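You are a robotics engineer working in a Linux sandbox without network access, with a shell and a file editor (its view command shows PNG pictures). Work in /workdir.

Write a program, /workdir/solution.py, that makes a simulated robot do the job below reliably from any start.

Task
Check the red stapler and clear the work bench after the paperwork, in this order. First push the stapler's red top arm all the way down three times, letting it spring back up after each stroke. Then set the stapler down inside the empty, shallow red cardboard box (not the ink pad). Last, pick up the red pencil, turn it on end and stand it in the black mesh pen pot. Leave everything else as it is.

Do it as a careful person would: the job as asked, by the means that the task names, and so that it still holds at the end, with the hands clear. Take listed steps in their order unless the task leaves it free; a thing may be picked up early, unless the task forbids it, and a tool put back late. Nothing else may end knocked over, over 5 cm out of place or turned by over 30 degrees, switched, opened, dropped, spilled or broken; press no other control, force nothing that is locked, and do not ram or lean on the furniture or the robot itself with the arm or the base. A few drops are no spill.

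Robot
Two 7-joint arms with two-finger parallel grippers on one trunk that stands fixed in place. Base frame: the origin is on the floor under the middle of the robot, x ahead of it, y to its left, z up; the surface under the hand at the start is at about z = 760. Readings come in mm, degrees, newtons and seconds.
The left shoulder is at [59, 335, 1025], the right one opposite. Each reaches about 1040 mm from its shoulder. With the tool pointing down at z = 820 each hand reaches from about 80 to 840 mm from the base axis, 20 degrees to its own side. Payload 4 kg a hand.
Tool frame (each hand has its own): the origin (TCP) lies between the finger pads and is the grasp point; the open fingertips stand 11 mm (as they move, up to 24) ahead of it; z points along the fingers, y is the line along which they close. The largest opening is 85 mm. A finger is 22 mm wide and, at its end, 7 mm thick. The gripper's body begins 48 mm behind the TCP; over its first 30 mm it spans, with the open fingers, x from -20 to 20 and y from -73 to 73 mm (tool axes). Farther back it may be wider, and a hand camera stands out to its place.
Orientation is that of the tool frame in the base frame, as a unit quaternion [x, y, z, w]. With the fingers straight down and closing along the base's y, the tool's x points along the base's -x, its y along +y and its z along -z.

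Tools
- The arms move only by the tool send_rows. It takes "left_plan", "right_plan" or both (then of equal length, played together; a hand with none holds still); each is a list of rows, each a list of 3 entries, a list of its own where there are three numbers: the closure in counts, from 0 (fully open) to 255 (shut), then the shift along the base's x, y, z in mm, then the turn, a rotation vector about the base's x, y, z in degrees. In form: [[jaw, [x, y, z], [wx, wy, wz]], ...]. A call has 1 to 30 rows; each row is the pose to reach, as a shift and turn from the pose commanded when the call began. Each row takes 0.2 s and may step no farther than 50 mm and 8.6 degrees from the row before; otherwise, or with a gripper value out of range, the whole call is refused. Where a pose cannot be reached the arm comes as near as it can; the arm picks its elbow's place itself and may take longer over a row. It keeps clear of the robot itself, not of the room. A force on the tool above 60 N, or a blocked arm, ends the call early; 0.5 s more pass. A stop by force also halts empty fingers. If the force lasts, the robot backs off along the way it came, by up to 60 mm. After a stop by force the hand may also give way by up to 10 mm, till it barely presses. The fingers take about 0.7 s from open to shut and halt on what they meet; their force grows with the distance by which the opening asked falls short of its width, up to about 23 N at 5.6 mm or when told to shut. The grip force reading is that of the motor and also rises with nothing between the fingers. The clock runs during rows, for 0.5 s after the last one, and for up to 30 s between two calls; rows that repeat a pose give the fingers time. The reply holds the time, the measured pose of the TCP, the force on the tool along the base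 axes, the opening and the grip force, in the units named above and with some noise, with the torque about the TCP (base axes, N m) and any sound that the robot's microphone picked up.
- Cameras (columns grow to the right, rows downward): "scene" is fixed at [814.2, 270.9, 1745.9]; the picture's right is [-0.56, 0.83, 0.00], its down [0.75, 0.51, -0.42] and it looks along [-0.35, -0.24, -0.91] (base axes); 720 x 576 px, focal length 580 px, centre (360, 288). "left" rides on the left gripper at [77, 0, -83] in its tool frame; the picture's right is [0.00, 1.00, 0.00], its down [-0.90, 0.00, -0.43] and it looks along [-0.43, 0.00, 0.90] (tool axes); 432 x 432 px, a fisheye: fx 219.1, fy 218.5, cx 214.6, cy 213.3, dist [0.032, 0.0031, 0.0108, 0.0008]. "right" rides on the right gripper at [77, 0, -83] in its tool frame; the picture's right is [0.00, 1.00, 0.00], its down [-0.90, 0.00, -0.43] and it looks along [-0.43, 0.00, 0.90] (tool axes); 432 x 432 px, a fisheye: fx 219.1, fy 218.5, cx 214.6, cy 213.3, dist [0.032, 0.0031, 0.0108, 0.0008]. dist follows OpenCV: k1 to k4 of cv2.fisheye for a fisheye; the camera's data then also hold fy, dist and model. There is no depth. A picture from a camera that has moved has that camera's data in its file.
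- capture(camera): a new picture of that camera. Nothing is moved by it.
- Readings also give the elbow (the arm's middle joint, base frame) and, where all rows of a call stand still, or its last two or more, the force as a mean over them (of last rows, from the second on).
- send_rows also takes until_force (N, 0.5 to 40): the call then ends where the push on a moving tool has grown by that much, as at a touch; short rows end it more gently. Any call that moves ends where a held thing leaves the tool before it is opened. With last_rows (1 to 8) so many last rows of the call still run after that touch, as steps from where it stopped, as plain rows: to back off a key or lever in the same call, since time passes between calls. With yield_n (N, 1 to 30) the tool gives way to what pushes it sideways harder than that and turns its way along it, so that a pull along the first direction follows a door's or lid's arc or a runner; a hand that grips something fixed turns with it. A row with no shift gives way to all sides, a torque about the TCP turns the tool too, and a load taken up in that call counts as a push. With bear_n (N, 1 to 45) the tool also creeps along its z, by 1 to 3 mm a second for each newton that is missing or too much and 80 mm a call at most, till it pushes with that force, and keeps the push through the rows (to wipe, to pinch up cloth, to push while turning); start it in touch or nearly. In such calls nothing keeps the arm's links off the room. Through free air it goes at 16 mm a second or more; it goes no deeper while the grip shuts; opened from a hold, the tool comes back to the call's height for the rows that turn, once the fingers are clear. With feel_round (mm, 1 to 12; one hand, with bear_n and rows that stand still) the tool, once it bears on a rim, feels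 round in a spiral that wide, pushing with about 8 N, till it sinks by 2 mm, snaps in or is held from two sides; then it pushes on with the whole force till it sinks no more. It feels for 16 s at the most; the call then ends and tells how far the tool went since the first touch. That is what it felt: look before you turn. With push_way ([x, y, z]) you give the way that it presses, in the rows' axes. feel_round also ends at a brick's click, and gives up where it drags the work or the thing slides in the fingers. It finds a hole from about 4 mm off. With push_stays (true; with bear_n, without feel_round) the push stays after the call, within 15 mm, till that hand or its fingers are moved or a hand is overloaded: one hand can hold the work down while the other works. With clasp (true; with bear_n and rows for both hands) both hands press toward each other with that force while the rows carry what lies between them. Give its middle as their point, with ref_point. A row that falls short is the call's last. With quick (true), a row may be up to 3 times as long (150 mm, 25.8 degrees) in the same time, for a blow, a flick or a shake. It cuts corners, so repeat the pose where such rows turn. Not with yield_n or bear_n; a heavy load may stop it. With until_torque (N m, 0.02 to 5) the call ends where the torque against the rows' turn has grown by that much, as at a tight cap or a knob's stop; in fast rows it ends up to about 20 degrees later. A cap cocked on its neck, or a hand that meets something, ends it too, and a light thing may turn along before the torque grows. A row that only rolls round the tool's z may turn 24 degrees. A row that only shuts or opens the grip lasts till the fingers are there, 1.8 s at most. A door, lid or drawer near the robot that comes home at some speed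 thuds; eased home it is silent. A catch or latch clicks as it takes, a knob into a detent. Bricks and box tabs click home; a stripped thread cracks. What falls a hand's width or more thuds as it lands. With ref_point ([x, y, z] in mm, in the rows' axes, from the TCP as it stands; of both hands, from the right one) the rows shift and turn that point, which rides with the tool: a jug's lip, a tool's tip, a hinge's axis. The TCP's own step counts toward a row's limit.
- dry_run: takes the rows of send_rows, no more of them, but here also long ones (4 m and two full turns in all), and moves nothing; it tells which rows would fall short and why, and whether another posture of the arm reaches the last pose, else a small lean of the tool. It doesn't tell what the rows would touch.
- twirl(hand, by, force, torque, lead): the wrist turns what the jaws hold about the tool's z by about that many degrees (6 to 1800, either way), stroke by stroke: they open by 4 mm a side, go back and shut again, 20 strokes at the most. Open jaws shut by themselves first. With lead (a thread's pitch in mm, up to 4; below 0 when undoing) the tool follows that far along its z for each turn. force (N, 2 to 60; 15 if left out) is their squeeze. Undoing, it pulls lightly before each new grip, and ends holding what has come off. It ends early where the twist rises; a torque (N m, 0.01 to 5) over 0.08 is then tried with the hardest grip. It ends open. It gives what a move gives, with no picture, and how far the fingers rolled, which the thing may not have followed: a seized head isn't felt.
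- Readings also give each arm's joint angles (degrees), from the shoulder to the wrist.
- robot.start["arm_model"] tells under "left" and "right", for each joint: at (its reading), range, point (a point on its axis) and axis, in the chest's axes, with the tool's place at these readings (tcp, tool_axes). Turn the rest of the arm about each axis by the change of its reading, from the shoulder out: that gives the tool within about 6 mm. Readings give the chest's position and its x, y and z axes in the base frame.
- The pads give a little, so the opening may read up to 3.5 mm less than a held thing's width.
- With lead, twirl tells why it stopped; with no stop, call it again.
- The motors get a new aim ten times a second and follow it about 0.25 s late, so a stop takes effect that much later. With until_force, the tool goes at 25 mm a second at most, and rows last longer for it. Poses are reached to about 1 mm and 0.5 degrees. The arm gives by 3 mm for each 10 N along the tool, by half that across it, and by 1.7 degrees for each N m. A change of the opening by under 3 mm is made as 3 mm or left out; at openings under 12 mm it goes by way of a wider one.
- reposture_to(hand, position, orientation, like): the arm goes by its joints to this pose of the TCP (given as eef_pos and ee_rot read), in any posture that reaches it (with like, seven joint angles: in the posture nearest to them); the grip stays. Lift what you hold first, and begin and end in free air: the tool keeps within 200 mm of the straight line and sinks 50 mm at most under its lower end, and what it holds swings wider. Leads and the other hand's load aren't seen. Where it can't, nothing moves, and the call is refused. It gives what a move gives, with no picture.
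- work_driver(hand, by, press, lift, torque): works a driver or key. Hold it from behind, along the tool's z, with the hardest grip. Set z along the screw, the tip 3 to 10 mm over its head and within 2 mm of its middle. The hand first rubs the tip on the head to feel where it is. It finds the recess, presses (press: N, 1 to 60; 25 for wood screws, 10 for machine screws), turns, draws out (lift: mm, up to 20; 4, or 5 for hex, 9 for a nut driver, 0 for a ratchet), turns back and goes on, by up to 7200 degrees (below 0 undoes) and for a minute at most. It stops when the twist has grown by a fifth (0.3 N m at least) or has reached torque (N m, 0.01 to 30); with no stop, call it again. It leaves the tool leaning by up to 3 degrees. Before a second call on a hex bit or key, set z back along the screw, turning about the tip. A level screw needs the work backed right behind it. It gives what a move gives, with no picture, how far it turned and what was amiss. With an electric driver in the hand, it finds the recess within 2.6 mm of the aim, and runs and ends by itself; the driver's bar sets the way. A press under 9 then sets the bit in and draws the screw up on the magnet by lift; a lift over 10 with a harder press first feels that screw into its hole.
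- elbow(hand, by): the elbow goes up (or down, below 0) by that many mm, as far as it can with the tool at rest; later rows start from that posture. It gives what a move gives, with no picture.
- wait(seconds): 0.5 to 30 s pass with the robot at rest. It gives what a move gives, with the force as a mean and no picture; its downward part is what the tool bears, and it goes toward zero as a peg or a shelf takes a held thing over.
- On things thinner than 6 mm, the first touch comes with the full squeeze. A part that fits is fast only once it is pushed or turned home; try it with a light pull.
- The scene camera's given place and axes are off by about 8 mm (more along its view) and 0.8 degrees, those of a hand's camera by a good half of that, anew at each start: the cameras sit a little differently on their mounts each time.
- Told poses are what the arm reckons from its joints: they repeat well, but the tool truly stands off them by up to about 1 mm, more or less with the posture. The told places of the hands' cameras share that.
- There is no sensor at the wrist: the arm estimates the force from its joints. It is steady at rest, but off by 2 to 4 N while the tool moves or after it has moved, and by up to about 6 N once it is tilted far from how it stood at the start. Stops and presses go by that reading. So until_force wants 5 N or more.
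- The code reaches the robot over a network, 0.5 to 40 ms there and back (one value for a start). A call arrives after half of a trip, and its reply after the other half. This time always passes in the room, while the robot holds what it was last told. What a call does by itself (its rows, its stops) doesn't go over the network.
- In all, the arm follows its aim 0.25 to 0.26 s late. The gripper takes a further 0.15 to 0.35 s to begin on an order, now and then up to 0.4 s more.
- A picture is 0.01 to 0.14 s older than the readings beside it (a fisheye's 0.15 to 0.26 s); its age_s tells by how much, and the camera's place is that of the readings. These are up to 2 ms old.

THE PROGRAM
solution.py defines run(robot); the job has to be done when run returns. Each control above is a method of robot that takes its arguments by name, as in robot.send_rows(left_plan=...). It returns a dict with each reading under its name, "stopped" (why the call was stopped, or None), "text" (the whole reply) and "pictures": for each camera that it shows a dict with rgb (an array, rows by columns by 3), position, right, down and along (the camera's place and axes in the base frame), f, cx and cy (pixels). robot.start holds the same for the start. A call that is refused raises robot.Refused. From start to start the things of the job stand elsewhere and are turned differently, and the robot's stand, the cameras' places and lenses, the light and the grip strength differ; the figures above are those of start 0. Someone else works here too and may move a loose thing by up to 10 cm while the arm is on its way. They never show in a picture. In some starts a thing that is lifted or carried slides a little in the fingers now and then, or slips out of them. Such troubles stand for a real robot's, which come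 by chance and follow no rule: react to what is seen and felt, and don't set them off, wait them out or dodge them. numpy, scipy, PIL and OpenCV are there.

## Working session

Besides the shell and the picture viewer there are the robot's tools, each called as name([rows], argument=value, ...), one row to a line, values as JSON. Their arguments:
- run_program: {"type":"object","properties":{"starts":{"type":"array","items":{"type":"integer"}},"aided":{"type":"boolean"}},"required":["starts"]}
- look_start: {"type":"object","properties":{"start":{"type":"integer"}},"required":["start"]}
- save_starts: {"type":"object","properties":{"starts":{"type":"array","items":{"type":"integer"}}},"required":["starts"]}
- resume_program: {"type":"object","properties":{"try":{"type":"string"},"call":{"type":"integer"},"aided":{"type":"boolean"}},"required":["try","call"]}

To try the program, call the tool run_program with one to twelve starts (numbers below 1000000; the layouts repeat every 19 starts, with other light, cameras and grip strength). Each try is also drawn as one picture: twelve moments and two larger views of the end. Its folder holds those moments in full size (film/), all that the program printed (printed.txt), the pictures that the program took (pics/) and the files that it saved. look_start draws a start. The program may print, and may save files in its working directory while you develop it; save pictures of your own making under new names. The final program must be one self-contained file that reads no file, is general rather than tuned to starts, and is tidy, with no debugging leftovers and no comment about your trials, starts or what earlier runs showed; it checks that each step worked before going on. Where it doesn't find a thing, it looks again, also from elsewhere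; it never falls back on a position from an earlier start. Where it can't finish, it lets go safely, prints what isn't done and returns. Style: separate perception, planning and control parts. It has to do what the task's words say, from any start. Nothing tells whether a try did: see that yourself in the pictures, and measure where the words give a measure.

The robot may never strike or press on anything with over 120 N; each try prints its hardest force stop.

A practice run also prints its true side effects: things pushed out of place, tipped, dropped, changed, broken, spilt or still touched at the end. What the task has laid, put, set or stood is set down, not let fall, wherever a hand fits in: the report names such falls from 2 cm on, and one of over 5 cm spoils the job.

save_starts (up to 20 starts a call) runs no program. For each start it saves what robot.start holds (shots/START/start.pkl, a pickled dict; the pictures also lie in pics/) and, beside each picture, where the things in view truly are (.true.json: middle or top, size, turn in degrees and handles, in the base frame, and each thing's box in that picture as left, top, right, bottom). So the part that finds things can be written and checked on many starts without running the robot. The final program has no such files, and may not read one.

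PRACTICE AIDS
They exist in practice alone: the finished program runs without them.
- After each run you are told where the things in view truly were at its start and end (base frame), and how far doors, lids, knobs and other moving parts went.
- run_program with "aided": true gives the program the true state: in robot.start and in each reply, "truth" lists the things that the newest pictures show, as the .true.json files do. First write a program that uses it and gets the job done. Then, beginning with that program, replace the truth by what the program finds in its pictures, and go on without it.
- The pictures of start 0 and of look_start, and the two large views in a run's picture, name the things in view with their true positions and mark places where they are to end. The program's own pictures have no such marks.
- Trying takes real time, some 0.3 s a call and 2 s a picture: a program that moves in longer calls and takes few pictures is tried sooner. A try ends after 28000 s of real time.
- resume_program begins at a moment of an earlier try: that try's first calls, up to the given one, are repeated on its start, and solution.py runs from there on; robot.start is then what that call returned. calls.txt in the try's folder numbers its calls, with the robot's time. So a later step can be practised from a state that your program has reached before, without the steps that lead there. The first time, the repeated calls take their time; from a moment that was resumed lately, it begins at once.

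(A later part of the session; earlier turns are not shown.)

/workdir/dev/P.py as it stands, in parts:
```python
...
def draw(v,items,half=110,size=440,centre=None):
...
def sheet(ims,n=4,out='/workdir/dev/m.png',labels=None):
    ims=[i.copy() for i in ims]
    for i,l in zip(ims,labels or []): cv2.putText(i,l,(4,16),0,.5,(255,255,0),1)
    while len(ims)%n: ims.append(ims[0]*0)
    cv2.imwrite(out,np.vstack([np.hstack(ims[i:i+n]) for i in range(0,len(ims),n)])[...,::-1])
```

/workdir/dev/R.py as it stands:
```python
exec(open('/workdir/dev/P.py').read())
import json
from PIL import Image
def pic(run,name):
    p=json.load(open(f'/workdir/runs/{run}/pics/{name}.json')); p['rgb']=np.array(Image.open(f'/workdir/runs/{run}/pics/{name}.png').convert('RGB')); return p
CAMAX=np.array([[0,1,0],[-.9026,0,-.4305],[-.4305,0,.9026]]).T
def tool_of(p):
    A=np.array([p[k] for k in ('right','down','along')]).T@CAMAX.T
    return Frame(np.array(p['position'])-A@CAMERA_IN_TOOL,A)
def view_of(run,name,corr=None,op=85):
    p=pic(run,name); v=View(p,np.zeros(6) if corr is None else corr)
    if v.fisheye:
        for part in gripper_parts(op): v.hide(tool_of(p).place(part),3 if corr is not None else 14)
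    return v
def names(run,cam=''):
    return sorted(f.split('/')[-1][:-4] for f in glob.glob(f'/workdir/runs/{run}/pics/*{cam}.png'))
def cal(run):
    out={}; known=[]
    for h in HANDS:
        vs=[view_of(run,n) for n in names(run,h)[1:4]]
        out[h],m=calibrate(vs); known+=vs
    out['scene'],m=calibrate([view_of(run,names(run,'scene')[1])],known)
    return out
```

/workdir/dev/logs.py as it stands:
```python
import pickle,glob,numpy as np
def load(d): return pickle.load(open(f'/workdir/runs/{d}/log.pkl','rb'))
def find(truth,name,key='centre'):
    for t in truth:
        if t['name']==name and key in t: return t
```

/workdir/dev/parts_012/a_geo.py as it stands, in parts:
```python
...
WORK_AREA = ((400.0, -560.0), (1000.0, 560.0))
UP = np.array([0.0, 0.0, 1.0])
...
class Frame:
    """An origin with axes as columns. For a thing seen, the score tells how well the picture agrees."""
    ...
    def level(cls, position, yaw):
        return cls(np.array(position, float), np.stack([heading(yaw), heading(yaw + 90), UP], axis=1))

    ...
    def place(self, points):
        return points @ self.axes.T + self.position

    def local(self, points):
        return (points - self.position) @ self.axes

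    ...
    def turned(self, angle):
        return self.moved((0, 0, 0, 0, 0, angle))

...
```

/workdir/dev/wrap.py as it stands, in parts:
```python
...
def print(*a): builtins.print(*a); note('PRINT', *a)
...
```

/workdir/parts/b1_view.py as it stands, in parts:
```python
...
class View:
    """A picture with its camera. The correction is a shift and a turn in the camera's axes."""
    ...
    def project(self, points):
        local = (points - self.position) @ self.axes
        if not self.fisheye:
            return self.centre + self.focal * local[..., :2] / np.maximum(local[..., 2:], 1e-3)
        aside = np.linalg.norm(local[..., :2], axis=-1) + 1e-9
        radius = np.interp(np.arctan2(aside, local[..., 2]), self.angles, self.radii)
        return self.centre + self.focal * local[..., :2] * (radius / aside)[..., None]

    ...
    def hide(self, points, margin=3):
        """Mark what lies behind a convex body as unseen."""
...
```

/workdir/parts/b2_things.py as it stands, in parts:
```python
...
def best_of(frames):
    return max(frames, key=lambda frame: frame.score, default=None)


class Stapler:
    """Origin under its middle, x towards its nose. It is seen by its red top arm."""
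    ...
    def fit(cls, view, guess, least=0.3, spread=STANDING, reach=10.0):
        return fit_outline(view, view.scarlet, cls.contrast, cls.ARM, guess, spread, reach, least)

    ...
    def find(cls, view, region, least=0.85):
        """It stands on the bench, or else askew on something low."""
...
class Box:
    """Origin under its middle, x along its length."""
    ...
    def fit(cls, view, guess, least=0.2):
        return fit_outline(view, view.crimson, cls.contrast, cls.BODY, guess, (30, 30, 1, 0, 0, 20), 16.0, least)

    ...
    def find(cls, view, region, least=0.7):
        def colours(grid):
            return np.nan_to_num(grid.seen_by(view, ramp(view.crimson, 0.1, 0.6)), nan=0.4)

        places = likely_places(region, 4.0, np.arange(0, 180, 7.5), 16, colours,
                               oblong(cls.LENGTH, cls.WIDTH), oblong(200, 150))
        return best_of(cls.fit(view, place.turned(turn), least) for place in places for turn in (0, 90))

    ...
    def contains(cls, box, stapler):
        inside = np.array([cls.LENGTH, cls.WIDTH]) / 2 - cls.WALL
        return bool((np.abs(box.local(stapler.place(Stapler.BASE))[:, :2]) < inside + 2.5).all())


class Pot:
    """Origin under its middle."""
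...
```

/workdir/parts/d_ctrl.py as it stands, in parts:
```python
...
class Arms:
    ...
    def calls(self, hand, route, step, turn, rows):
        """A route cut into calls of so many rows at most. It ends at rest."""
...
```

```bash
cd /workdir && grep capture runs/015_start65/calls.txt | tr '\n' ';'; ls runs/015_start65/pics | grep png | tr '\n' ' '; cat dev/P.py
```

```text
5 13.2 s capture;7 16.7 s capture;9 19.9 s capture;14 31.2 s capture;16 34.6 s capture;18 37.8 s capture;22 46.3 s capture;23 47.4 s capture;25 51.5 s capture;29 56.6 s capture;40 68.7 s capture;51 80.6 s capture;65 99.7 s capture;67 105.3 s capture;71 111.4 s capture;74 114.5 s capture;88 126.8 s capture;92 131.0 s capture;95 135.1 s capture;100 143.5 s capture;101 143.5 s capture;103 147.7 s capture;105 149.2 s capture;109 155.2 s capture;112 158.6 s capture;116 162.8 s capture;119 166.7 s capture;123 171.9 s capture;125 176.4 s capture;127 180.0 s capture;130 187.8 s capture;135 196.0 s capture;140 206.2 s capture;142 210.6 s capture;144 214.3 s capture;147 222.3 s capture;152 230.4 s capture;159 248.2 s capture;162 254.0 s capture;164 257.1 s capture;172 278.8 s capture;000_left.png 000_right.png 000_scene.png 007_left.png 009_left.png 012_left.png 019_right.png 021_right.png 024_right.png 029_scene.png 030_scene.png 032_right.png 037_right.png 050_right.png 064_right.png 081_scene.png 084_left.png 089_left.png 092_left.png 108_left.png 113_left.png 116_left.png 122_scene.png 123_scene.png 125_left.png 127_left.png 132_left.png 135_left.png 140_left.png 143_left.png 148_scene.png 150_left.png 152_scene.png 155_right.png 161_right.png 167_scene.png 169_left.png 171_scene.png 174_right.png 180_right.png 188_left.png 192_left.png 194_left.png 203_left.png import glob,pickle,sys; sys.path.insert(0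,'/workdir/dev')
for f in sorted(glob.glob('/workdir/parts/[a-e]*.py')): exec(compile(open(f).read(),f,'exec'))
from logs import load,find
np.set_printoptions(precision=2,suppress=True,linewidth=200)
def tframe(L,h): return Frame(np.array(L[h+'_eef_pos']),Rotation.from_quat(L[h+'_ee_rot']).as_matrix())
def mkview(e,corr=None):
    tag,c,r,L=e[:4]
    if corr is None and len(e)>4: corr=e[4]
    v=View(r['pictures'][c],np.zeros(6) if corr is None else corr)
    for h in HANDS:
        for part in gripper_parts(L[h+'_opening'])+([] if h==c else [HAND_OUTLINE]): v.hide(tframe(L,h).place(part),3 if corr is not None else 14)
    return v
RUNS=['004_start0']+['005_start%d'%s for s in (1,2,3,4,7,9,10,13)]
KINDS={'stapler':Stapler,'red card box':Box,'pencil':Pencil,'pen pot':Pot}
def err(n,s,t):
    c=np.array(t.get('centre') or t['top']); y=t['yaw']+(180 if n=='stapler' else 90 if n=='red card box' else 0)
    d=(s.position-c+(6.5*heading(y) if n=='pencil' else 0))[:2]
    return np.array([d@heading(y)[:2],d@heading(y+90)[:2],0 if n=='pen pot' else wrap(s.yaw-y,180 if n=='red card box' else 360)])
def draw(v,items,half=110,size=440,centre=None):
    im=v.picture['rgb'].copy(); im[v.clear==0]=im[v.clear==0]*.7+[0,0,50]; k=size/(2*half); pts=[]
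    for K,f in items:
        if f is None: continue
        if K is Pencil: pts.append(v.project(f.place(lattice(np.linspace(-80,80,17),(-7,7),(0,)))))
        else:
            W=f.place(K.ARM if K is Stapler else K.BODY); a,b,sh=v.outline(W,70); pts.append(v.project(W[a]*(1-sh)+W[b]*sh))
    c=np.array(centre if centre is not None else np.clip(pts[0].mean(0),half,np.array(im.shape[1::-1])-half) if pts else (216,216),float)
    im=cv2.warpAffine(im,np.array([[k,0,size/2-k*c[0]],[0,k,size/2-k*c[1]]]),(size,size),flags=cv2.INTER_CUBIC)
    for P in pts:
        for q in P: cv2.circle(im,tuple(np.clip((q-c)*k+size/2,-99,2000).round().astype(int).tolist()),1,(0,255,0),-1)
    return im
def sheet(ims,n=4,out='/workdir/dev/m.png',labels=None):
    ims=[i.copy() for i in ims]
    for i,l in zip(ims,labels or []): cv2.putText(i,l,(4,16),0,.5,(255,255,0),1)
    while len(ims)%n: ims.append(ims[0]*0)
    cv2.imwrite(out,np.vstack([np.hstack(ims[i:i+n]) for i in range(0,len(ims),n)])[...,::-1])
```

```bash
cd /workdir && cat > dev/v1.py <<'E'
exec(open('/workdir/dev/R.py').read())
run='015_start65'; C=cal(run)
box=Frame.level([614,234,760],75); st=Frame.level([614,234,764],-105)
ims=[];lab=[]
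for n,c,op in (('108_left','left',38),('113_left','left',38),('116_left','left',60),('122_scene','scene',85),('123_scene','scene',85),('143_left','left',60),('148_scene','scene',85)):
    v=view_of(run,n,C[c],op)
    ss=[Stapler.fit(v,st.turned(t)) for t in (0,180)]
    s=best_of(ss)
    v.hide(s.place(Stapler.BODY))
    b=Box.fit(v,box)
    print(n,[ (round(x.score,2),x.position,round(x.yaw)) for x in ss],round(b.score,2),b.position,round(b.yaw,1),Box.contains(b,s), np.abs(b.local(s.place(Stapler.BASE))[:,:2]).max(0))
    ims.append(draw(v,[(Stapler,s),(Box,b)],half=70 if c=='scene' else 180)); lab.append(n)
sheet(ims,4,labels=lab)
E
python dev/v1.py
```

```text
108_left [(0.34, array([623.86, 240.68, 764.16]), -104), (0.08, array([616.79, 246.24, 764.19]), 74)] 0.99 [615.87 233.94 758.46] 75.0 True [83.95 26.48]
113_left [(0.9, array([616.78, 233.56, 766.75]), -104), (0.8, array([617.79, 237.4 , 759.7 ]), 76)] 0.99 [616.12 233.93 758.98] 74.9 True [75.47 20.9 ]
116_left [(0.56, array([616.47, 236.6 , 768.52]), -104), (0.34, array([617.43, 240.6 , 765.94]), 76)] 0.93 [615.3  234.05 758.03] 75.4 True [77.9  20.07]
122_scene [(0.45, array([613.36, 235.93, 764.4 ]), -105), (0.65, array([614.99, 241.5 , 764.3 ]), 72)] 0.97 [614.77 234.73 759.71] 74.9 True [82.43 24.18]
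123_scene [(0.5, array([613.34, 235.9 , 764.42]), -104), (0.68, array([615.  , 241.66, 764.3 ]), 72)] 0.97 [614.8  234.67 759.68] 74.9 True [82.62 24.18]
143_left [(0.81, array([615.19, 234.07, 766.67]), -104), (0.5, array([616.72, 240.68, 766.09]), 76)] 0.94 [611.16 236.4  757.58] 74.7 True [76.5  24.81]
148_scene [(0.62, array([615.73, 237.16, 764.38]), -105), (0.76, array([617.11, 242.07, 764.2 ]), 72)] 0.96 [612.61 235.49 759.74] 74.5 True [83.29 24.75]
```

View /workdir/dev/m.png

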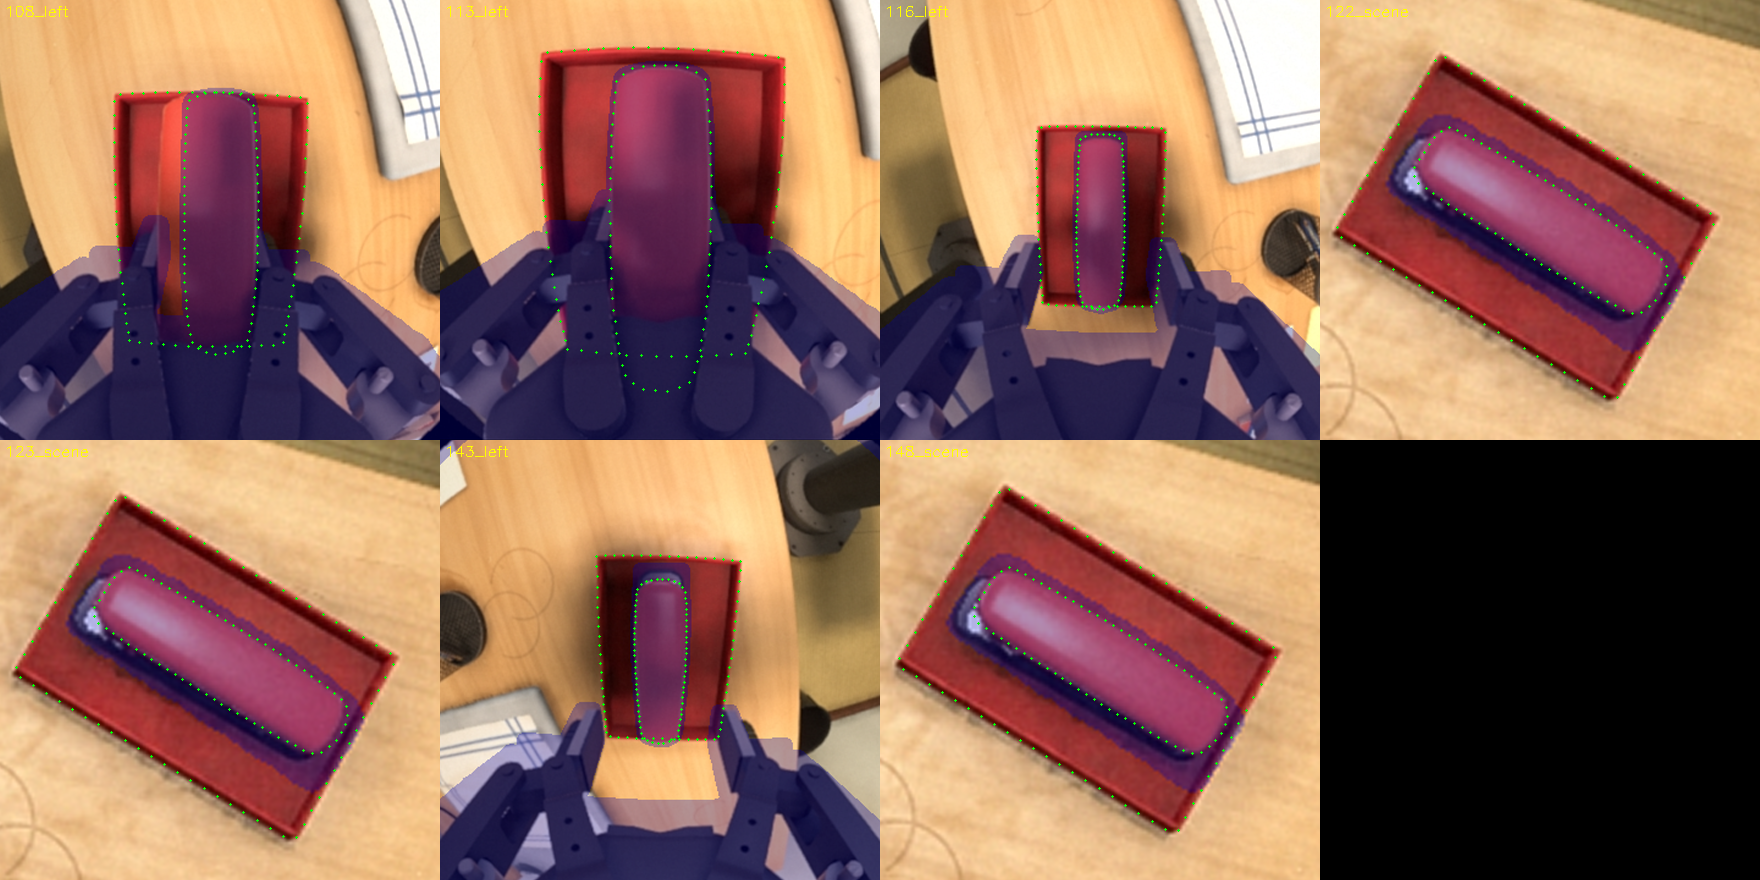

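```bash
cd /workdir && cat parts/b1_view.py | sed -n 1,120p; grep -h -A2 'shows_stapler_boxed\|pic .* box_stapler$' runs/01[34]*/notes.txt | grep -i 'stapler [0-9]' | awk '{print $1,$3}' | tr '\n' ' '
```

```text
# ======================================================================================
# Perception
# ======================================================================================

WOOD = (1.0, 0.77, 0.55)


def balanced(rgb):
    """The colour planes, scaled so that the bench's wood has the colour WOOD."""
    planes = cv2.split(cv2.GaussianBlur(np.asarray(rgb, np.float32), (0, 0), 0.6))
    red, green, blue = planes
    hue = (green - blue) / (np.abs(red - blue) + 8)
    wood = (hue > 0.25) & (hue < 0.68) & (red - blue > 0.2 * red) & (red > 70)
    if wood.mean() < 0.02:
        return [plane / 200 for plane in planes]
    level = np.median(red[wood])
    return [plane * np.float32(share / level / np.median(plane[wood] / red[wood]))
            for plane, share in zip(planes, WOOD)]


class View:
    """A picture with its camera. The correction is a shift and a turn in the camera's axes."""

    def __init__(self, picture, correction=np.zeros(6)):
        self.picture = picture
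        self.fisheye = picture.get("model") == "fisheye"
        self.focal = np.array([picture["f"], picture.get("fy", picture["f"])], float)
        self.centre = np.array([picture["cx"], picture["cy"]], float)
        if self.fisheye:
            self.angles = np.linspace(0.0, 1.75, 400)
            powers = self.angles[:, None] ** np.array([2, 4, 6, 8])
            self.radii = self.angles * (1 + powers @ np.asarray(picture["dist"], float))
        self.set_correction(correction)

        red, green, blue = balanced(picture["rgb"])
        scale = np.maximum(red, blue) + 0.06
        self.brightness = np.log(red + 0.08)
        self.grain = np.log((red + green + blue) / 3 + 0.08)
        self.warmth = np.log(np.maximum(red - blue, 0) + 0.08)
        self.redness = (red - green) / scale
        self.crimson = np.minimum(red - 4 * green + 3 * blue, 1.5 * (red - blue)) / scale
        # The stapler's arm is paler and less crimson than the box, whose thin fringes are left out.
        shade = np.minimum(ramp(self.crimson, -0.2, 0.4), 1 - 0.7 * ramp(self.crimson, 0.5, 0.8))
        self.scarlet = cv2.morphologyEx(shade * ramp(green, 0.0, 0.25), cv2.MORPH_OPEN, np.ones((5, 5)))
        self.blackness = ramp(np.minimum(1 - (red - blue) / (1 - WOOD[2]), 1.6 * (1 - red)), 0.3, 0.8)
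        self.clear = np.ones(red.shape, np.uint8)
        if self.fisheye:
            rows, columns = np.indices(self.clear.shape)
            self.clear[np.hypot(columns - self.centre[0], rows - self.centre[1]) > 1.16 * self.focal[0]] = 0

    def set_correction(self, correction):
        told = np.array([self.picture[key] for key in ("right", "down", "along")], float).T
        self.position = np.array(self.picture["position"], float) + told @ correction[:3]
        self.axes = told @ Rotation.from_rotvec(correction[3:], degrees=True).as_matrix()

    def project(self, points):
        local = (points - self.position) @ self.axes
        if not self.fisheye:
            return self.centre + self.focal * local[..., :2] / np.maximum(local[..., 2:], 1e-3)
        aside = np.linalg.norm(local[..., :2], axis=-1) + 1e-9
        radius = np.interp(np.arctan2(aside, local[..., 2]), self.angles, self.radii)
        return self.centre + self.focal * local[..., :2] * (radius / aside)[..., None]

    def rays(self, pixels):
        flat = (pixels - self.centre) / self.focal
        radius = np.linalg.norm(flat, axis=-1, keepdims=True) + 1e-9
        angle = np.interp(radius, self.radii, self.angles) if self.fisheye else np.arctan(radius)
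        return np.concatenate([flat / radius * np.sin(angle), np.cos(angle)], axis=-1) @ self.axes.T

    def on_level(self, pixels, height):
        rays = self.rays(pixels)
        return self.position + rays * (height - self.position[2]) / rays[..., 2:]

    def mm_per_pixel(self, point):
        return np.linalg.norm(point - self.position) / self.focal[0]

    def sample(self, image, pixels):
        """The image's values at an array (rows, columns, 2) of pixels; NaN where hidden."""
        pixels = np.clip(pixels, -10, 5000).astype(np.float32)
        values = cv2.remap(image, pixels, None, cv2.INTER_LINEAR)
        values[cv2.remap(self.clear, pixels, None, cv2.INTER_NEAREST) == 0] = np.nan
        return values

    def outline(self, points, count=90):
        """Points along the outline of a convex body, as (first corner, second corner, share)."""
        offsets = points - self.position
        units = offsets / np.linalg.norm(offsets, axis=1, keepdims=True)
        frame = np.linalg.svd(units.mean(axis=0)[None])[2]
        depth = np.maximum(np.abs(offsets @ frame[0]), 1e-3)
        flat = (offsets @ frame[1:].T / depth[:, None]).astype(np.float32)
        first = cv2.convexHull(flat, returnPoints=False)[:, 0]
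        second = np.roll(first, -1)
        ends = np.concatenate([[0], np.cumsum(np.linalg.norm(units[second] - units[first], axis=1))])
        spots = (np.arange(count) + 0.5) / count * ends[-1]
        edge = np.searchsorted(ends, spots) - 1
        return first[edge], second[edge], ((spots - ends[edge]) / np.diff(ends)[edge])[:, None]

    def hide(self, points, margin=3):
        """Mark what lies behind a convex body as unseen."""
        if ((points - self.position) @ self.axes[:, 2]).max() < 0:
            return
        first, second, share = self.outline(points)
        rim = self.project(points[first] * (1 - share) + points[second] * share)
        rim = np.clip(rim, -3000, 3000).round().astype(np.int32)
        cv2.fillPoly(self.clear, [rim], 0)
        cv2.polylines(self.clear, [rim], True, 0, 2 * margin)


class Grid:
    """A level grid of points; rows run along the base's x and columns along its y."""

    def __init__(self, low, high, step, height):
        self.low, self.step = np.array(low[:2], float), step
        xs, ys = (np.arange(a, b, step) for a, b in zip(low[:2], high[:2]))
        self.points = np.stack(np.meshgrid(xs, ys, [height], indexing="ij"), axis=-1)[:, :, 0]

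    def seen_by(self, view, image):
        """The image laid out on the grid; NaN where it is hidden or seen too flatly."""
keep 0.86 keep 0.90 keep 0.71 keep 0.90 keep 0.89 keep 0.94 keep 0.75 keep 0.83 keep 0.90 keep 0.79 keep 0.96 keep 0.90 keep 0.79 keep 0.89 keep 0.97 keep 0.86 keep 0.92 keep 0.83 keep 0.85 keep 0.97 keep 0.82 keep 0.81 keep 0.84 keep 0.91 
```

run_program(starts=[68,69,70,71,72,73,74,75,76], aided=false)

```text
start 68: the program ran to its end; ended at 271 s after 171 calls; force stops 0; side effects: none; picture: runs/016_start68/film.png
truly, at the start (base frame, mm): stapler arm middle [614.0, -268.0, 801.0], turned to -0.0 degrees (shut 0.0, open 9.0); stapler middle [613.0, -268.0, 776.0], turned 25.0 degrees; red box top [596.0, 359.0, 764.0], turned 180.0 degrees; pencil middle [678.0, -27.0, 764.0], turned 92.0 degrees; pen pot top [870.0, 150.0, 764.0], turned -90.0 degrees; red card box middle [596.0, 359.0, 773.0], turned 180.0 degrees; new paperback middle [858.0, -208.0, 782.0], turned -97.0 degrees; paperback book middle [855.0, -210.0, 768.0], turned -84.0 degrees; right bench drawer middle [739.0, -215.0, 645.0], slid to 0.0 (shut 0.0, open 320.0)
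truly, at the end (base frame, mm): stapler arm middle [599.0, 358.0, 805.0], turned to -0.0 degrees (shut 0.0, open 9.0); stapler middle [599.0, 357.0, 780.0], turned 88.0 degrees; pencil middle [904.0, 154.0, 850.0], turned -164.0 degrees; pen pot top [872.0, 150.0, 764.0], turned -90.0 degrees; red card box middle [596.0, 360.0, 773.0], turned 180.0 degrees
truly, parts that move: stapler arm turns from 0 (shut) to 9 (open) degrees: -0 at the start, -0 to 9 on the way, -0 at the end; right bench drawer slides from 0 (shut) to 320 (open) mm: 0 at the start, 0 to 0 on the way, 0 at the end; left bench drawer slides from 0 (shut) to 320 (open) mm: 0 at the start, 0 to 0 on the way, 0 at the end; disc player play key slides from 0 (shut) to 2 (open) mm: -0 at the start, -0 to -0 on the way, -0 at the end; disc player skip key slides from 0 (shut) to 2 (open) mm: -0 at the start, -0 to -0 on the way, -0 at the end; disc player open catch slides from 0 (shut) to 6 (open) mm: -0 at the start, -0 to -0 on the way, -0 at the end
Trying to set the stapler in the box: the stapler is not where it was.
The job is done.

start 69: the program ran to its end; ended at 221 s after 136 calls; force stops 0; side effects: none; picture: runs/016_start69/film.png
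truly, at the start (base frame, mm): stapler arm middle [598.0, -335.0, 801.0], turned to -0.0 degrees (shut 0.0, open 9.0); stapler middle [598.0, -336.0, 776.0], turned 68.0 degrees; red box top [542.0, 79.0, 764.0], turned -7.0 degrees; pencil middle [588.0, -178.0, 764.0], turned -10.0 degrees; pen pot top [820.0, 100.0, 764.0], turned -90.0 degrees; red card box middle [542.0, 79.0, 773.0], turned -7.0 degrees; cassette middle [795.0, -430.0, 764.0], turned -100.0 degrees; cassette middle [790.0, -560.0, 764.0], turned -82.0 degrees; new paperback middle [808.0, -258.0, 782.0], turned -97.0 degrees; paperback book middle [805.0, -260.0, 768.0], turned -84.0 degrees; right bench drawer middle [689.0, -265.0, 645.0], slid to 0.0 (shut 0.0, open 320.0); pen middle [808.0, 96.0, 825.0], turned -100.0 degrees
truly, at the end (base frame, mm): stapler arm middle [542.0, 81.0, 805.0], turned to -0.0 degrees (shut 0.0, open 9.0); stapler middle [542.0, 79.0, 780.0], turned 82.0 degrees; pencil middle [854.0, 103.0, 849.0], turned -167.0 degrees; pen pot top [823.0, 100.0, 764.0], turned -90.0 degrees
truly, parts that move: stapler arm turns from 0 (shut) to 9 (open) degrees: -0 at the start, -0 to 9 on the way, -0 at the end; right bench drawer slides from 0 (shut) to 320 (open) mm: 0 at the start, 0 to 0 on the way, 0 at the end; left bench drawer slides from 0 (shut) to 320 (open) mm: 0 at the start, 0 to 0 on the way, 0 at the end; disc player play key slides from 0 (shut) to 2 (open) mm: -0 at the start, -0 to -0 on the way, -0 at the end; disc player skip key slides from 0 (shut) to 2 (open) mm: -0 at the start, -0 to -0 on the way, -0 at the end; disc player open catch slides from 0 (shut) to 6 (open) mm: -0 at the start, -0 to -0 on the way, -0 at the end
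The job is done.

start 70: the program ran to its end; ended at 233 s after 146 calls; force stops 0; side effects: none; picture: runs/016_start70/film.png
truly, at the start (base frame, mm): stapler arm middle [574.0, -370.0, 801.0], turned to -0.0 degrees (shut 0.0, open 9.0); stapler middle [575.0, -370.0, 776.0], turned -160.0 degrees; red box top [636.0, 72.0, 764.0], turned -98.0 degrees; pencil middle [508.0, 42.0, 764.0], turned -84.0 degrees; pen pot top [820.0, 100.0, 764.0], turned -90.0 degrees; red card box middle [636.0, 72.0, 773.0], turned -98.0 degrees; new paperback middle [808.0, -258.0, 782.0], turned -97.0 degrees; paperback book middle [805.0, -260.0, 768.0], turned -84.0 degrees; cassette middle [795.0, -430.0, 764.0], turned -100.0 degrees; right bench drawer middle [689.0, -265.0, 645.0], slid to 0.0 (shut 0.0, open 320.0); recipe card middle [795.0, -90.0, 761.0], turned -86.0 degrees
truly, at the end (base frame, mm): stapler arm middle [637.0, 72.0, 805.0], turned to -0.0 degrees (shut 0.0, open 9.0); stapler middle [638.0, 72.0, 780.0], turned 172.0 degrees; pencil middle [852.0, 103.0, 850.0], turned -169.0 degrees; pen pot top [821.0, 100.0, 764.0], turned -90.0 degrees
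truly, parts that move: stapler arm turns from 0 (shut) to 9 (open) degrees: -0 at the start, -0 to 9 on the way, -0 at the end; right bench drawer slides from 0 (shut) to 320 (open) mm: 0 at the start, 0 to 0 on the way, 0 at the end; left bench drawer slides from 0 (shut) to 320 (open) mm: 0 at the start, 0 to 0 on the way, 0 at the end; iron heat dial turns from 0 (shut) to 270 (open) degrees: 0 at the start, 0 to 0 on the way, 0 at the end; disc player play key slides from 0 (shut) to 2 (open) mm: -0 at the start, -0 to -0 on the way, -0 at the end; disc player skip key slides from 0 (shut) to 2 (open) mm: -0 at the start, -0 to -0 on the way, -0 at the end; disc player open catch slides from 0 (shut) to 6 (open) mm: -0 at the start, -0 to -0 on the way, -0 at the end
Trying to press the stapler three times: the stapler's arm is not under the fingers.
The job is done.

start 71: the program ran to its end; ended at 283 s after 167 calls; force stops 0; side effects: none; picture: runs/016_start71/film.png
truly, at the start (base frame, mm): stapler arm middle [695.0, -188.0, 801.0], turned to -0.0 degrees (shut 0.0, open 9.0); stapler middle [696.0, -188.0, 776.0], turned 165.0 degrees; red box top [636.0, 283.0, 764.0], turned -106.0 degrees; pencil middle [599.0, -333.0, 764.0], turned 25.0 degrees; pen pot top [870.0, 150.0, 764.0], turned -90.0 degrees; red card box middle [636.0, 283.0, 773.0], turned -106.0 degrees
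truly, at the end (base frame, mm): stapler arm middle [637.0, 282.0, 805.0], turned to -0.0 degrees (shut 0.0, open 9.0); stapler middle [638.0, 282.0, 780.0], turned 164.0 degrees; pencil middle [901.0, 156.0, 849.0], turned -162.0 degrees; pen pot top [870.0, 150.0, 764.0], turned -90.0 degrees; red card box middle [636.0, 283.0, 773.0], turned -106.0 degrees
truly, parts that move: stapler arm turns from 0 (shut) to 9 (open) degrees: -0 at the start, -0 to 9 on the way, -0 at the end; left bench drawer slides from 0 (shut) to 320 (open) mm: 0 at the start, 0 to 0 on the way, 0 at the end; right bench drawer slides from 0 (shut) to 320 (open) mm: 0 at the start, 0 to 0 on the way, 0 at the end; disc player play key slides from 0 (shut) to 2 (open) mm: -0 at the start, -0 to -0 on the way, -0 at the end; disc player skip key slides from 0 (shut) to 2 (open) mm: -0 at the start, -0 to -0 on the way, -0 at the end; disc player open catch slides from 0 (shut) to 6 (open) mm: -0 at the start, -0 to -0 on the way, -0 at the end
Trying to set the stapler in the box: the stapler is not where it was.
Trying to set the stapler in the box: the stapler has slid down in the fingers.
The job is done.

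start 72: the program ran to its end; ended at 268 s after 168 calls; force stops 0; side effects: none; picture: runs/016_start72/film.png
truly, at the start (base frame, mm): stapler arm middle [623.0, -219.0, 801.0], turned to -0.0 degrees (shut 0.0, open 9.0); stapler middle [624.0, -218.0, 776.0], turned -119.0 degrees; red box top [555.0, 413.0, 764.0], turned -139.0 degrees; pencil middle [470.0, -81.0, 764.0], turned -114.0 degrees; pen pot top [770.0, 200.0, 764.0], turned -90.0 degrees; pen middle [758.0, 196.0, 825.0], turned -100.0 degrees; red card box middle [555.0, 413.0, 773.0], turned -139.0 degrees; pen middle [775.0, 192.0, 824.0], turned -104.0 degrees; pen pot middle [770.0, 200.0, 809.0], turned -90.0 degrees; new paperback middle [758.0, -158.0, 782.0], turned -97.0 degrees; paperback book middle [755.0, -160.0, 768.0], turned -84.0 degrees; recipe card middle [745.0, 10.0, 761.0], turned -86.0 degrees; right bench drawer middle [639.0, -165.0, 645.0], slid to 0.0 (shut 0.0, open 320.0)
truly, at the end (base frame, mm): stapler arm middle [556.0, 411.0, 805.0], turned to -0.0 degrees (shut 0.0, open 9.0); stapler middle [555.0, 413.0, 780.0], turned -49.0 degrees; pencil middle [800.0, 207.0, 849.0], turned -163.0 degrees; pen pot top [770.0, 200.0, 764.0], turned -90.0 degrees; red card box middle [555.0, 413.0, 773.0], turned -139.0 degrees
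truly, parts that move: stapler arm turns from 0 (shut) to 9 (open) degrees: -0 at the start, -0 to 9 on the way, -0 at the end; right bench drawer slides from 0 (shut) to 320 (open) mm: 0 at the start, 0 to 0 on the way, 0 at the end; left bench drawer slides from 0 (shut) to 320 (open) mm: 0 at the start, 0 to 0 on the way, 0 at the end; disc player play key slides from 0 (shut) to 2 (open) mm: -0 at the start, -0 to -0 on the way, -0 at the end; disc player skip key slides from 0 (shut) to 2 (open) mm: -0 at the start, -0 to -0 on the way, -0 at the end; disc player open catch slides from 0 (shut) to 6 (open) mm: -0 at the start, -0 to -0 on the way, -0 at the end; disc player lid turns from 0 (shut) to 100 (open) degrees: 0.1 at the start, 0.1 to 0.1 on the way, 0.1 at the end
Trying to set the stapler in the box: the fingers met something beside the stapler.
The job is done.

start 73: the program ran to its end; ended at 384 s after 256 calls; force stops 0; side effects: none; picture: runs/016_start73/film.png
truly, at the start (base frame, mm): stapler arm middle [665.0, 124.0, 801.0], turned to -0.0 degrees (shut 0.0, open 9.0); stapler middle [666.0, 125.0, 776.0], turned -136.0 degrees; red box top [601.0, 295.0, 764.0], turned 178.0 degrees; pencil middle [704.0, -212.0, 764.0], turned 94.0 degrees; pen pot top [820.0, 150.0, 764.0], turned -90.0 degrees; red card box middle [601.0, 295.0, 773.0], turned 178.0 degrees; pen middle [808.0, 146.0, 825.0], turned -100.0 degrees
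truly, at the end (base frame, mm): stapler arm middle [602.0, 293.0, 805.0], turned to -0.0 degrees (shut 0.0, open 9.0); stapler middle [602.0, 295.0, 780.0], turned -92.0 degrees; pencil middle [851.0, 154.0, 849.0], turned -168.0 degrees; pen pot top [820.0, 150.0, 764.0], turned -90.0 degrees; red card box middle [602.0, 294.0, 773.0], turned 178.0 degrees
truly, parts that move: stapler arm turns from 0 (shut) to 9 (open) degrees: -0 at the start, -0 to 9 on the way, -0 at the end; left bench drawer slides from 0 (shut) to 320 (open) mm: 0 at the start, 0 to 0 on the way, 0 at the end; right bench drawer slides from 0 (shut) to 320 (open) mm: 0 at the start, 0 to 0 on the way, 0 at the end; disc player play key slides from 0 (shut) to 2 (open) mm: -0 at the start, -0 to -0 on the way, -0 at the end; disc player skip key slides from 0 (shut) to 2 (open) mm: -0 at the start, -0 to -0 on the way, -0 at the end; disc player open catch slides from 0 (shut) to 6 (open) mm: -0 at the start, -0 to -0 on the way, -0 at the end; disc player lid turns from 0 (shut) to 100 (open) degrees: 0.1 at the start, 0.1 to 0.1 on the way, 0.1 at the end
Trying to set the stapler in the box: the stapler is not where it was.
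Trying to set the stapler in the box: the stapler has slid down in the fingers.
Trying to set the stapler in the box: the stapler does not come to stand on its goal.
Trying to stand the pencil in the pot: stopped in row 1 (right hand): the held thing left the tool; the commanded pose is now the measured one.
The job is done.

start 74: the program ran to its end; ended at 224 s after 136 calls; force stops 0; side effects: none; picture: runs/016_start74/film.png
truly, at the start (base frame, mm): stapler arm middle [682.0, -190.0, 801.0], turned to -0.0 degrees (shut 0.0, open 9.0); stapler middle [682.0, -189.0, 776.0], turned -71.0 degrees; red box top [650.0, 158.0, 764.0], turned -70.0 degrees; pencil middle [584.0, -199.0, 764.0], turned -78.0 degrees; pen pot top [820.0, 200.0, 764.0], turned -90.0 degrees; red card box middle [650.0, 158.0, 773.0], turned -70.0 degrees; pen middle [808.0, 196.0, 825.0], turned -100.0 degrees; pen middle [825.0, 192.0, 824.0], turned -104.0 degrees; pen pot middle [820.0, 200.0, 809.0], turned -90.0 degrees; new paperback middle [808.0, -158.0, 782.0], turned -97.0 degrees; paperback book middle [805.0, -160.0, 768.0], turned -84.0 degrees; cassette middle [795.0, -330.0, 764.0], turned -100.0 degrees; right bench drawer middle [689.0, -165.0, 645.0], slid to 0.0 (shut 0.0, open 320.0); recipe card middle [795.0, 10.0, 761.0], turned -86.0 degrees
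truly, at the end (base frame, mm): stapler arm middle [649.0, 158.0, 805.0], turned to -0.0 degrees (shut 0.0, open 9.0); stapler middle [651.0, 158.0, 780.0], turned -160.0 degrees; pencil middle [852.0, 204.0, 850.0], turned -157.0 degrees; pen pot top [821.0, 200.0, 764.0], turned -90.0 degrees
truly, parts that move: stapler arm turns from 0 (shut) to 9 (open) degrees: -0 at the start, -0 to 9 on the way, -0 at the end; right bench drawer slides from 0 (shut) to 320 (open) mm: 0 at the start, 0 to 0 on the way, 0 at the end; left bench drawer slides from 0 (shut) to 320 (open) mm: 0 at the start, 0 to 0 on the way, 0 at the end; disc player play key slides from 0 (shut) to 2 (open) mm: -0 at the start, -0 to -0 on the way, -0 at the end; disc player skip key slides from 0 (shut) to 2 (open) mm: -0 at the start, -0 to -0 on the way, -0 at the end; disc player open catch slides from 0 (shut) to 6 (open) mm: -0 at the start, -0 to -0 on the way, -0 at the end
The job is done.

start 75: the program ran to its end; ended at 226 s after 136 calls; force stops 0; side effects: none; picture: runs/016_start75/film.png
truly, at the start (base frame, mm): stapler arm middle [695.0, -41.0, 801.0], turned to -0.0 degrees (shut 0.0, open 9.0); stapler middle [695.0, -40.0, 776.0], turned -94.0 degrees; red box top [570.0, 154.0, 764.0], turned 58.0 degrees; pencil middle [562.0, -322.0, 764.0], turned 22.0 degrees; pen pot top [820.0, 100.0, 764.0], turned -90.0 degrees; red card box middle [570.0, 154.0, 773.0], turned 58.0 degrees
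truly, at the end (base frame, mm): stapler arm middle [571.0, 153.0, 805.0], turned to -0.0 degrees (shut 0.0, open 9.0); stapler middle [570.0, 154.0, 780.0], turned -32.0 degrees; pencil middle [857.0, 99.0, 850.0], turned 24.0 degrees; pen pot top [825.0, 100.0, 764.0], turned -90.0 degrees; red card box middle [570.0, 154.0, 773.0], turned 57.0 degrees
truly, parts that move: stapler arm turns from 0 (shut) to 9 (open) degrees: -0 at the start, -0 to 9 on the way, -0 at the end; left bench drawer slides from 0 (shut) to 320 (open) mm: 0 at the start, 0 to 0 on the way, 0 at the end; iron heat dial turns from 0 (shut) to 270 (open) degrees: 0 at the start, 0 to 0 on the way, 0 at the end; right bench drawer slides from 0 (shut) to 320 (open) mm: 0 at the start, 0 to 0 on the way, 0 at the end; disc player play key slides from 0 (shut) to 2 (open) mm: -0 at the start, -0 to -0 on the way, -0 at the end; disc player skip key slides from 0 (shut) to 2 (open) mm: -0 at the start, -0 to -0 on the way, -0 at the end; disc player open catch slides from 0 (shut) to 6 (open) mm: -0 at the start, -0 to -0 on the way, -0 at the end
Trying to press the stapler three times: the stapler's arm is not under the fingers.
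The job is done.

start 76: the program ran to its end; ended at 285 s after 177 calls; force stops 0; side effects: none; picture: runs/016_start76/film.png
truly, at the start (base frame, mm): stapler arm middle [536.0, -260.0, 801.0], turned to -0.0 degrees (shut 0.0, open 9.0); stapler middle [537.0, -259.0, 776.0], turned -152.0 degrees; red box top [606.0, 310.0, 764.0], turned -45.0 degrees; pencil middle [572.0, -4.0, 764.0], turned 126.0 degrees; pen pot top [820.0, 150.0, 764.0], turned -90.0 degrees; red card box middle [606.0, 310.0, 773.0], turned -45.0 degrees; pen middle [808.0, 146.0, 825.0], turned -100.0 degrees; pen middle [825.0, 142.0, 824.0], turned -104.0 degrees; pen pot middle [820.0, 150.0, 809.0], turned -90.0 degrees; new paperback middle [808.0, -208.0, 782.0], turned -97.0 degrees; paperback book middle [805.0, -210.0, 768.0], turned -84.0 degrees; cassette middle [795.0, -380.0, 764.0], turned -100.0 degrees; right bench drawer middle [689.0, -215.0, 645.0], slid to 0.0 (shut 0.0, open 320.0); recipe card middle [795.0, -40.0, 761.0], turned -86.0 degrees
truly, at the end (base frame, mm): stapler arm middle [607.0, 311.0, 805.0], turned to -0.0 degrees (shut 0.0, open 9.0); stapler middle [606.0, 310.0, 780.0], turned 44.0 degrees; red box top [606.0, 310.0, 764.0], turned -45.0 degrees; pencil middle [853.0, 153.0, 850.0], turned -164.0 degrees; pen pot top [821.0, 150.0, 764.0], turned -90.0 degrees; red card box middle [606.0, 310.0, 773.0], turned -45.0 degrees
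truly, parts that move: stapler arm turns from 0 (shut) to 9 (open) degrees: -0 at the start, -0 to 9 on the way, -0 at the end; right bench drawer slides from 0 (shut) to 320 (open) mm: 0 at the start, 0 to 0 on the way, 0 at the end; left bench drawer slides from 0 (shut) to 320 (open) mm: 0 at the start, 0 to 0 on the way, 0 at the end; disc player play key slides from 0 (shut) to 2 (open) mm: -0 at the start, -0 to -0 on the way, -0 at the end; disc player skip key slides from 0 (shut) to 2 (open) mm: -0 at the start, -0 to -0 on the way, -0 at the end; disc player open catch slides from 0 (shut) to 6 (open) mm: -0 at the start, -0 to -0 on the way, -0 at the end
The job is done.
```

```bash
cd /workdir && cat > dev/v2.py <<'E'
exec(open('/workdir/dev/R.py').read())
import sys,re
runs=sorted(r.split('/')[-1] for p in sys.argv[1:] for r in glob.glob(f'/workdir/runs/{p}_*'))
ims=[];lab=[]
for run in runs:
    rows=[l.split() for l in open(f'/workdir/runs/{run}/calls.txt')]
    t=np.array([float(r[1]) for r in rows]); k=[r[3] for r in rows]; d=np.diff(t,prepend=0)
    s=''.join('c' if a=='capture' else 'p' if 1.0<b<1.25 else 'x' for a,b in zip(k,d))
    strokes=re.findall(r'cp{5,}',s)
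    print(run,len(strokes),[len(x)-1 for x in strokes])
    n=names(run)[-1]; p=pic(run,n); v=View(p)
    # pot lies near the middle of the last picture
    f=Pot.find(v,WORK_AREA,least=0.6); c=v.project(f.position+60*UP)
    k=300/190
    ims.append(cv2.warpAffine(p['rgb'],np.array([[k,0,150-k*c[0]],[0,k,150-k*c[1]]]),(300,300),flags=cv2.INTER_CUBIC)); lab.append(run)
sheet(ims,5,labels=lab)
E
python dev/v2.py 015 016
```

```text
015_start58 3 [8, 7, 7]
015_start59 3 [8, 8, 8]
015_start60 3 [8, 8, 8]
015_start61 2 [8, 7]
015_start62 3 [9, 9, 9]
015_start63 3 [7, 8, 7]
015_start64 3 [8, 8, 8]
015_start65 3 [7, 7, 7]
015_start66 3 [7, 7, 8]
015_start67 3 [9, 8, 9]
016_start68 3 [8, 8, 8]
016_start69 3 [8, 8, 8]
016_start70 3 [8, 8, 8]
016_start71 3 [5, 7, 7]
016_start72 3 [8, 8, 8]
016_start73 3 [7, 7, 7]
016_start74 3 [8, 8, 8]
016_start75 3 [7, 7, 7]
016_start76 3 [8, 7, 9]
```

View /workdir/dev/m.png

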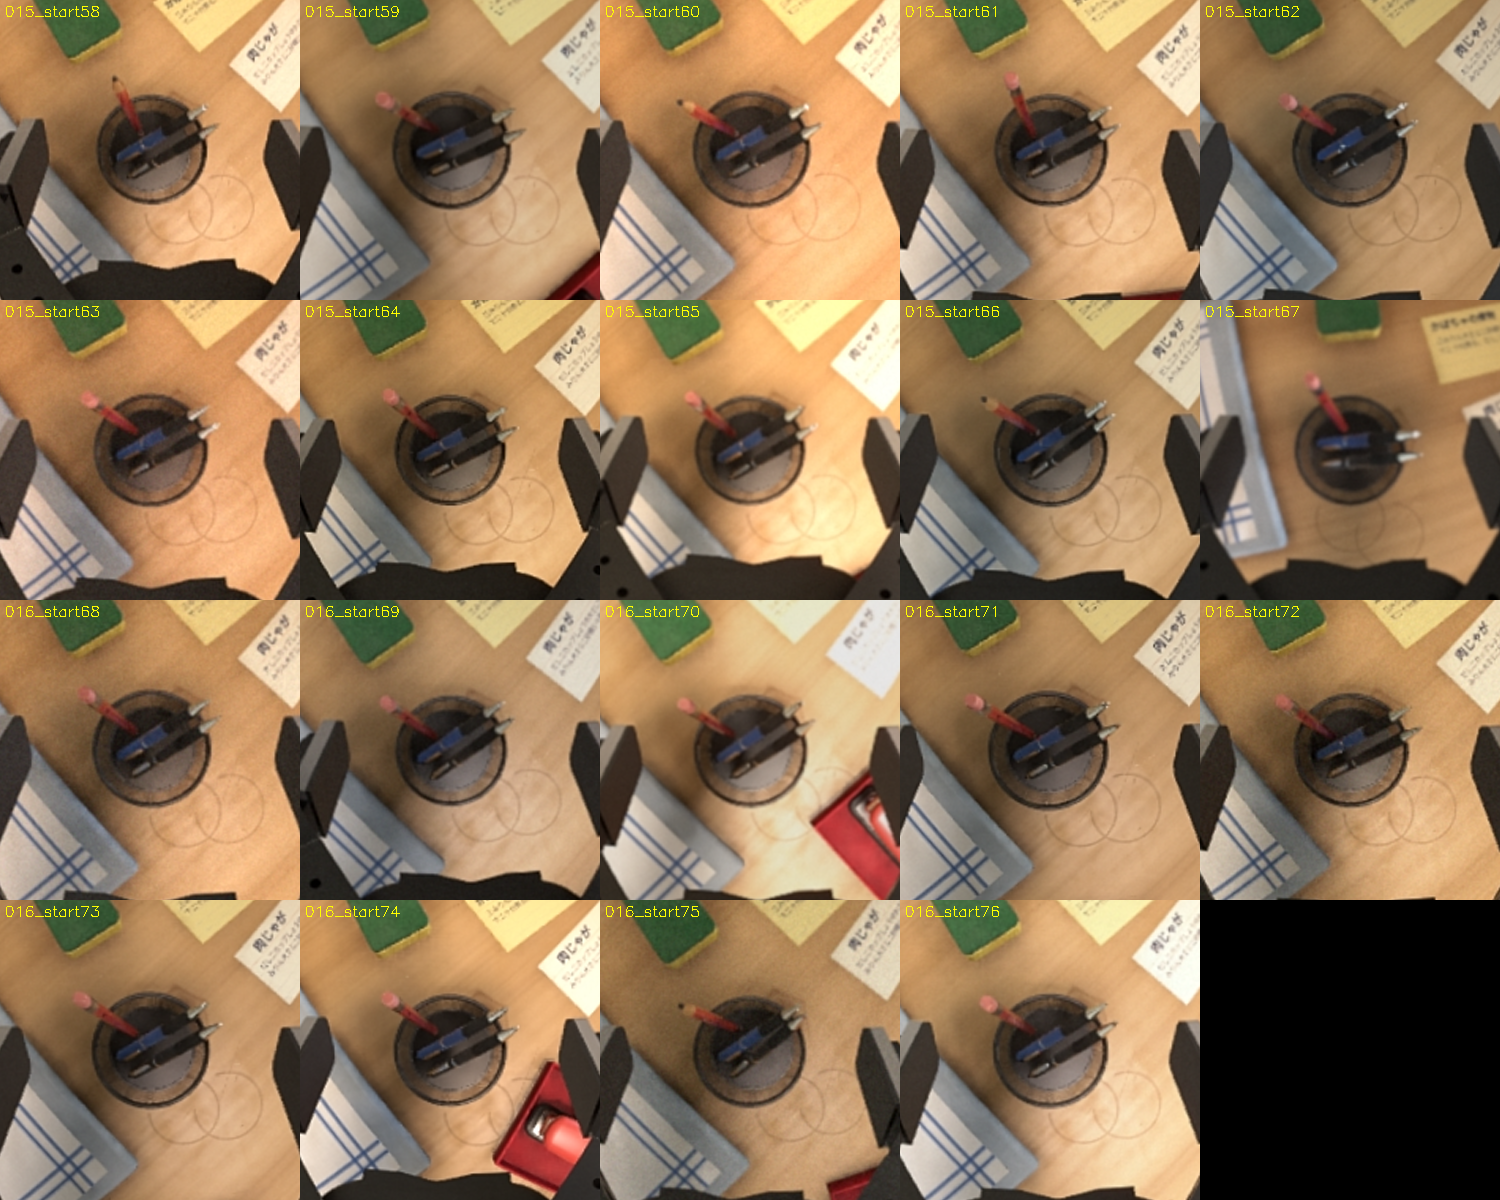

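```bash
cd /workdir && awk '{printf "%s %s %.1f %s\n",$1,$2,$2-p,$4; p=$2}' runs/015_start61/calls.txt | sed -n 22,70p | paste - - - ; echo;  awk '{printf "%s %s %.1f %s\n",$1,$2,$2-p,$4; p=$2}' runs/016_start71/calls.txt | sed -n 22,70p | paste - - -
```

```text
22 47.2 2.5 reposture_to	23 47.7 0.5 capture	24 48.8 1.1 capture
25 52.7 3.9 send_rows	26 52.8 0.1 capture	27 54.8 2.0 send_rows
28 56.1 1.3 send_rows	29 57.9 1.8 send_rows	30 57.9 0.0 capture
31 59.0 1.1 send_rows	32 60.1 1.1 send_rows	33 61.2 1.1 send_rows
34 62.3 1.1 send_rows	35 63.4 1.1 send_rows	36 64.5 1.1 send_rows
37 65.7 1.2 send_rows	38 66.8 1.1 send_rows	39 68.5 1.7 send_rows
40 68.5 0.0 capture	41 69.6 1.1 send_rows	42 70.7 1.1 send_rows
43 71.8 1.1 send_rows	44 73.0 1.2 send_rows	45 74.0 1.0 send_rows
46 75.2 1.2 send_rows	47 76.3 1.1 send_rows	48 77.6 1.3 send_rows
49 78.7 1.1 send_rows	50 80.4 1.7 send_rows	51 80.4 0.0 capture
52 81.6 1.2 send_rows	53 82.7 1.1 send_rows	54 83.8 1.1 send_rows
55 84.9 1.1 send_rows	56 86.0 1.1 send_rows	57 87.1 1.1 send_rows
58 88.2 1.1 send_rows	59 89.5 1.3 send_rows	60 90.6 1.1 send_rows
61 92.3 1.7 send_rows	62 94.5 2.2 send_rows	63 96.2 1.7 send_rows
64 99.1 2.9 send_rows	65 99.1 0.0 capture	66 104.8 5.7 send_rows
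67 104.8 0.0 capture	68 106.3 1.5 send_rows	69 107.6 1.3 send_rows
70 110.8 3.2 send_rows		

22 46.2 0.5 capture	23 47.3 1.1 capture	24 51.6 4.3 send_rows
25 51.6 0.0 capture	26 53.5 1.9 send_rows	27 54.8 1.3 send_rows
28 56.5 1.7 send_rows	29 56.6 0.1 capture	30 57.7 1.1 send_rows
31 58.8 1.1 send_rows	32 60.0 1.2 send_rows	33 61.1 1.1 send_rows
34 62.2 1.1 send_rows	35 63.5 1.3 send_rows	36 64.6 1.1 send_rows
37 66.0 1.4 send_rows	38 67.1 1.1 send_rows	39 68.8 1.7 send_rows
40 68.8 0.0 capture	41 70.0 1.2 send_rows	42 71.1 1.1 send_rows
43 72.2 1.1 send_rows	44 73.3 1.1 send_rows	45 74.5 1.2 send_rows
46 75.6 1.1 send_rows	47 76.7 1.1 send_rows	48 78.0 1.3 send_rows
49 79.2 1.2 send_rows	50 80.9 1.7 send_rows	51 80.9 0.0 capture
52 82.1 1.2 send_rows	53 83.2 1.1 send_rows	54 84.3 1.1 send_rows
55 85.4 1.1 send_rows	56 86.6 1.2 send_rows	57 87.7 1.1 send_rows
58 88.8 1.1 send_rows	59 90.1 1.3 send_rows	60 91.2 1.1 send_rows
61 93.0 1.8 send_rows	62 95.2 2.2 send_rows	63 97.1 1.9 send_rows
64 100.7 3.6 send_rows	65 100.8 0.1 capture	66 107.4 6.6 send_rows
67 107.4 0.0 capture	68 108.9 1.5 send_rows	69 110.2 1.3 send_rows
70 113.5 3.3 send_rows		
```

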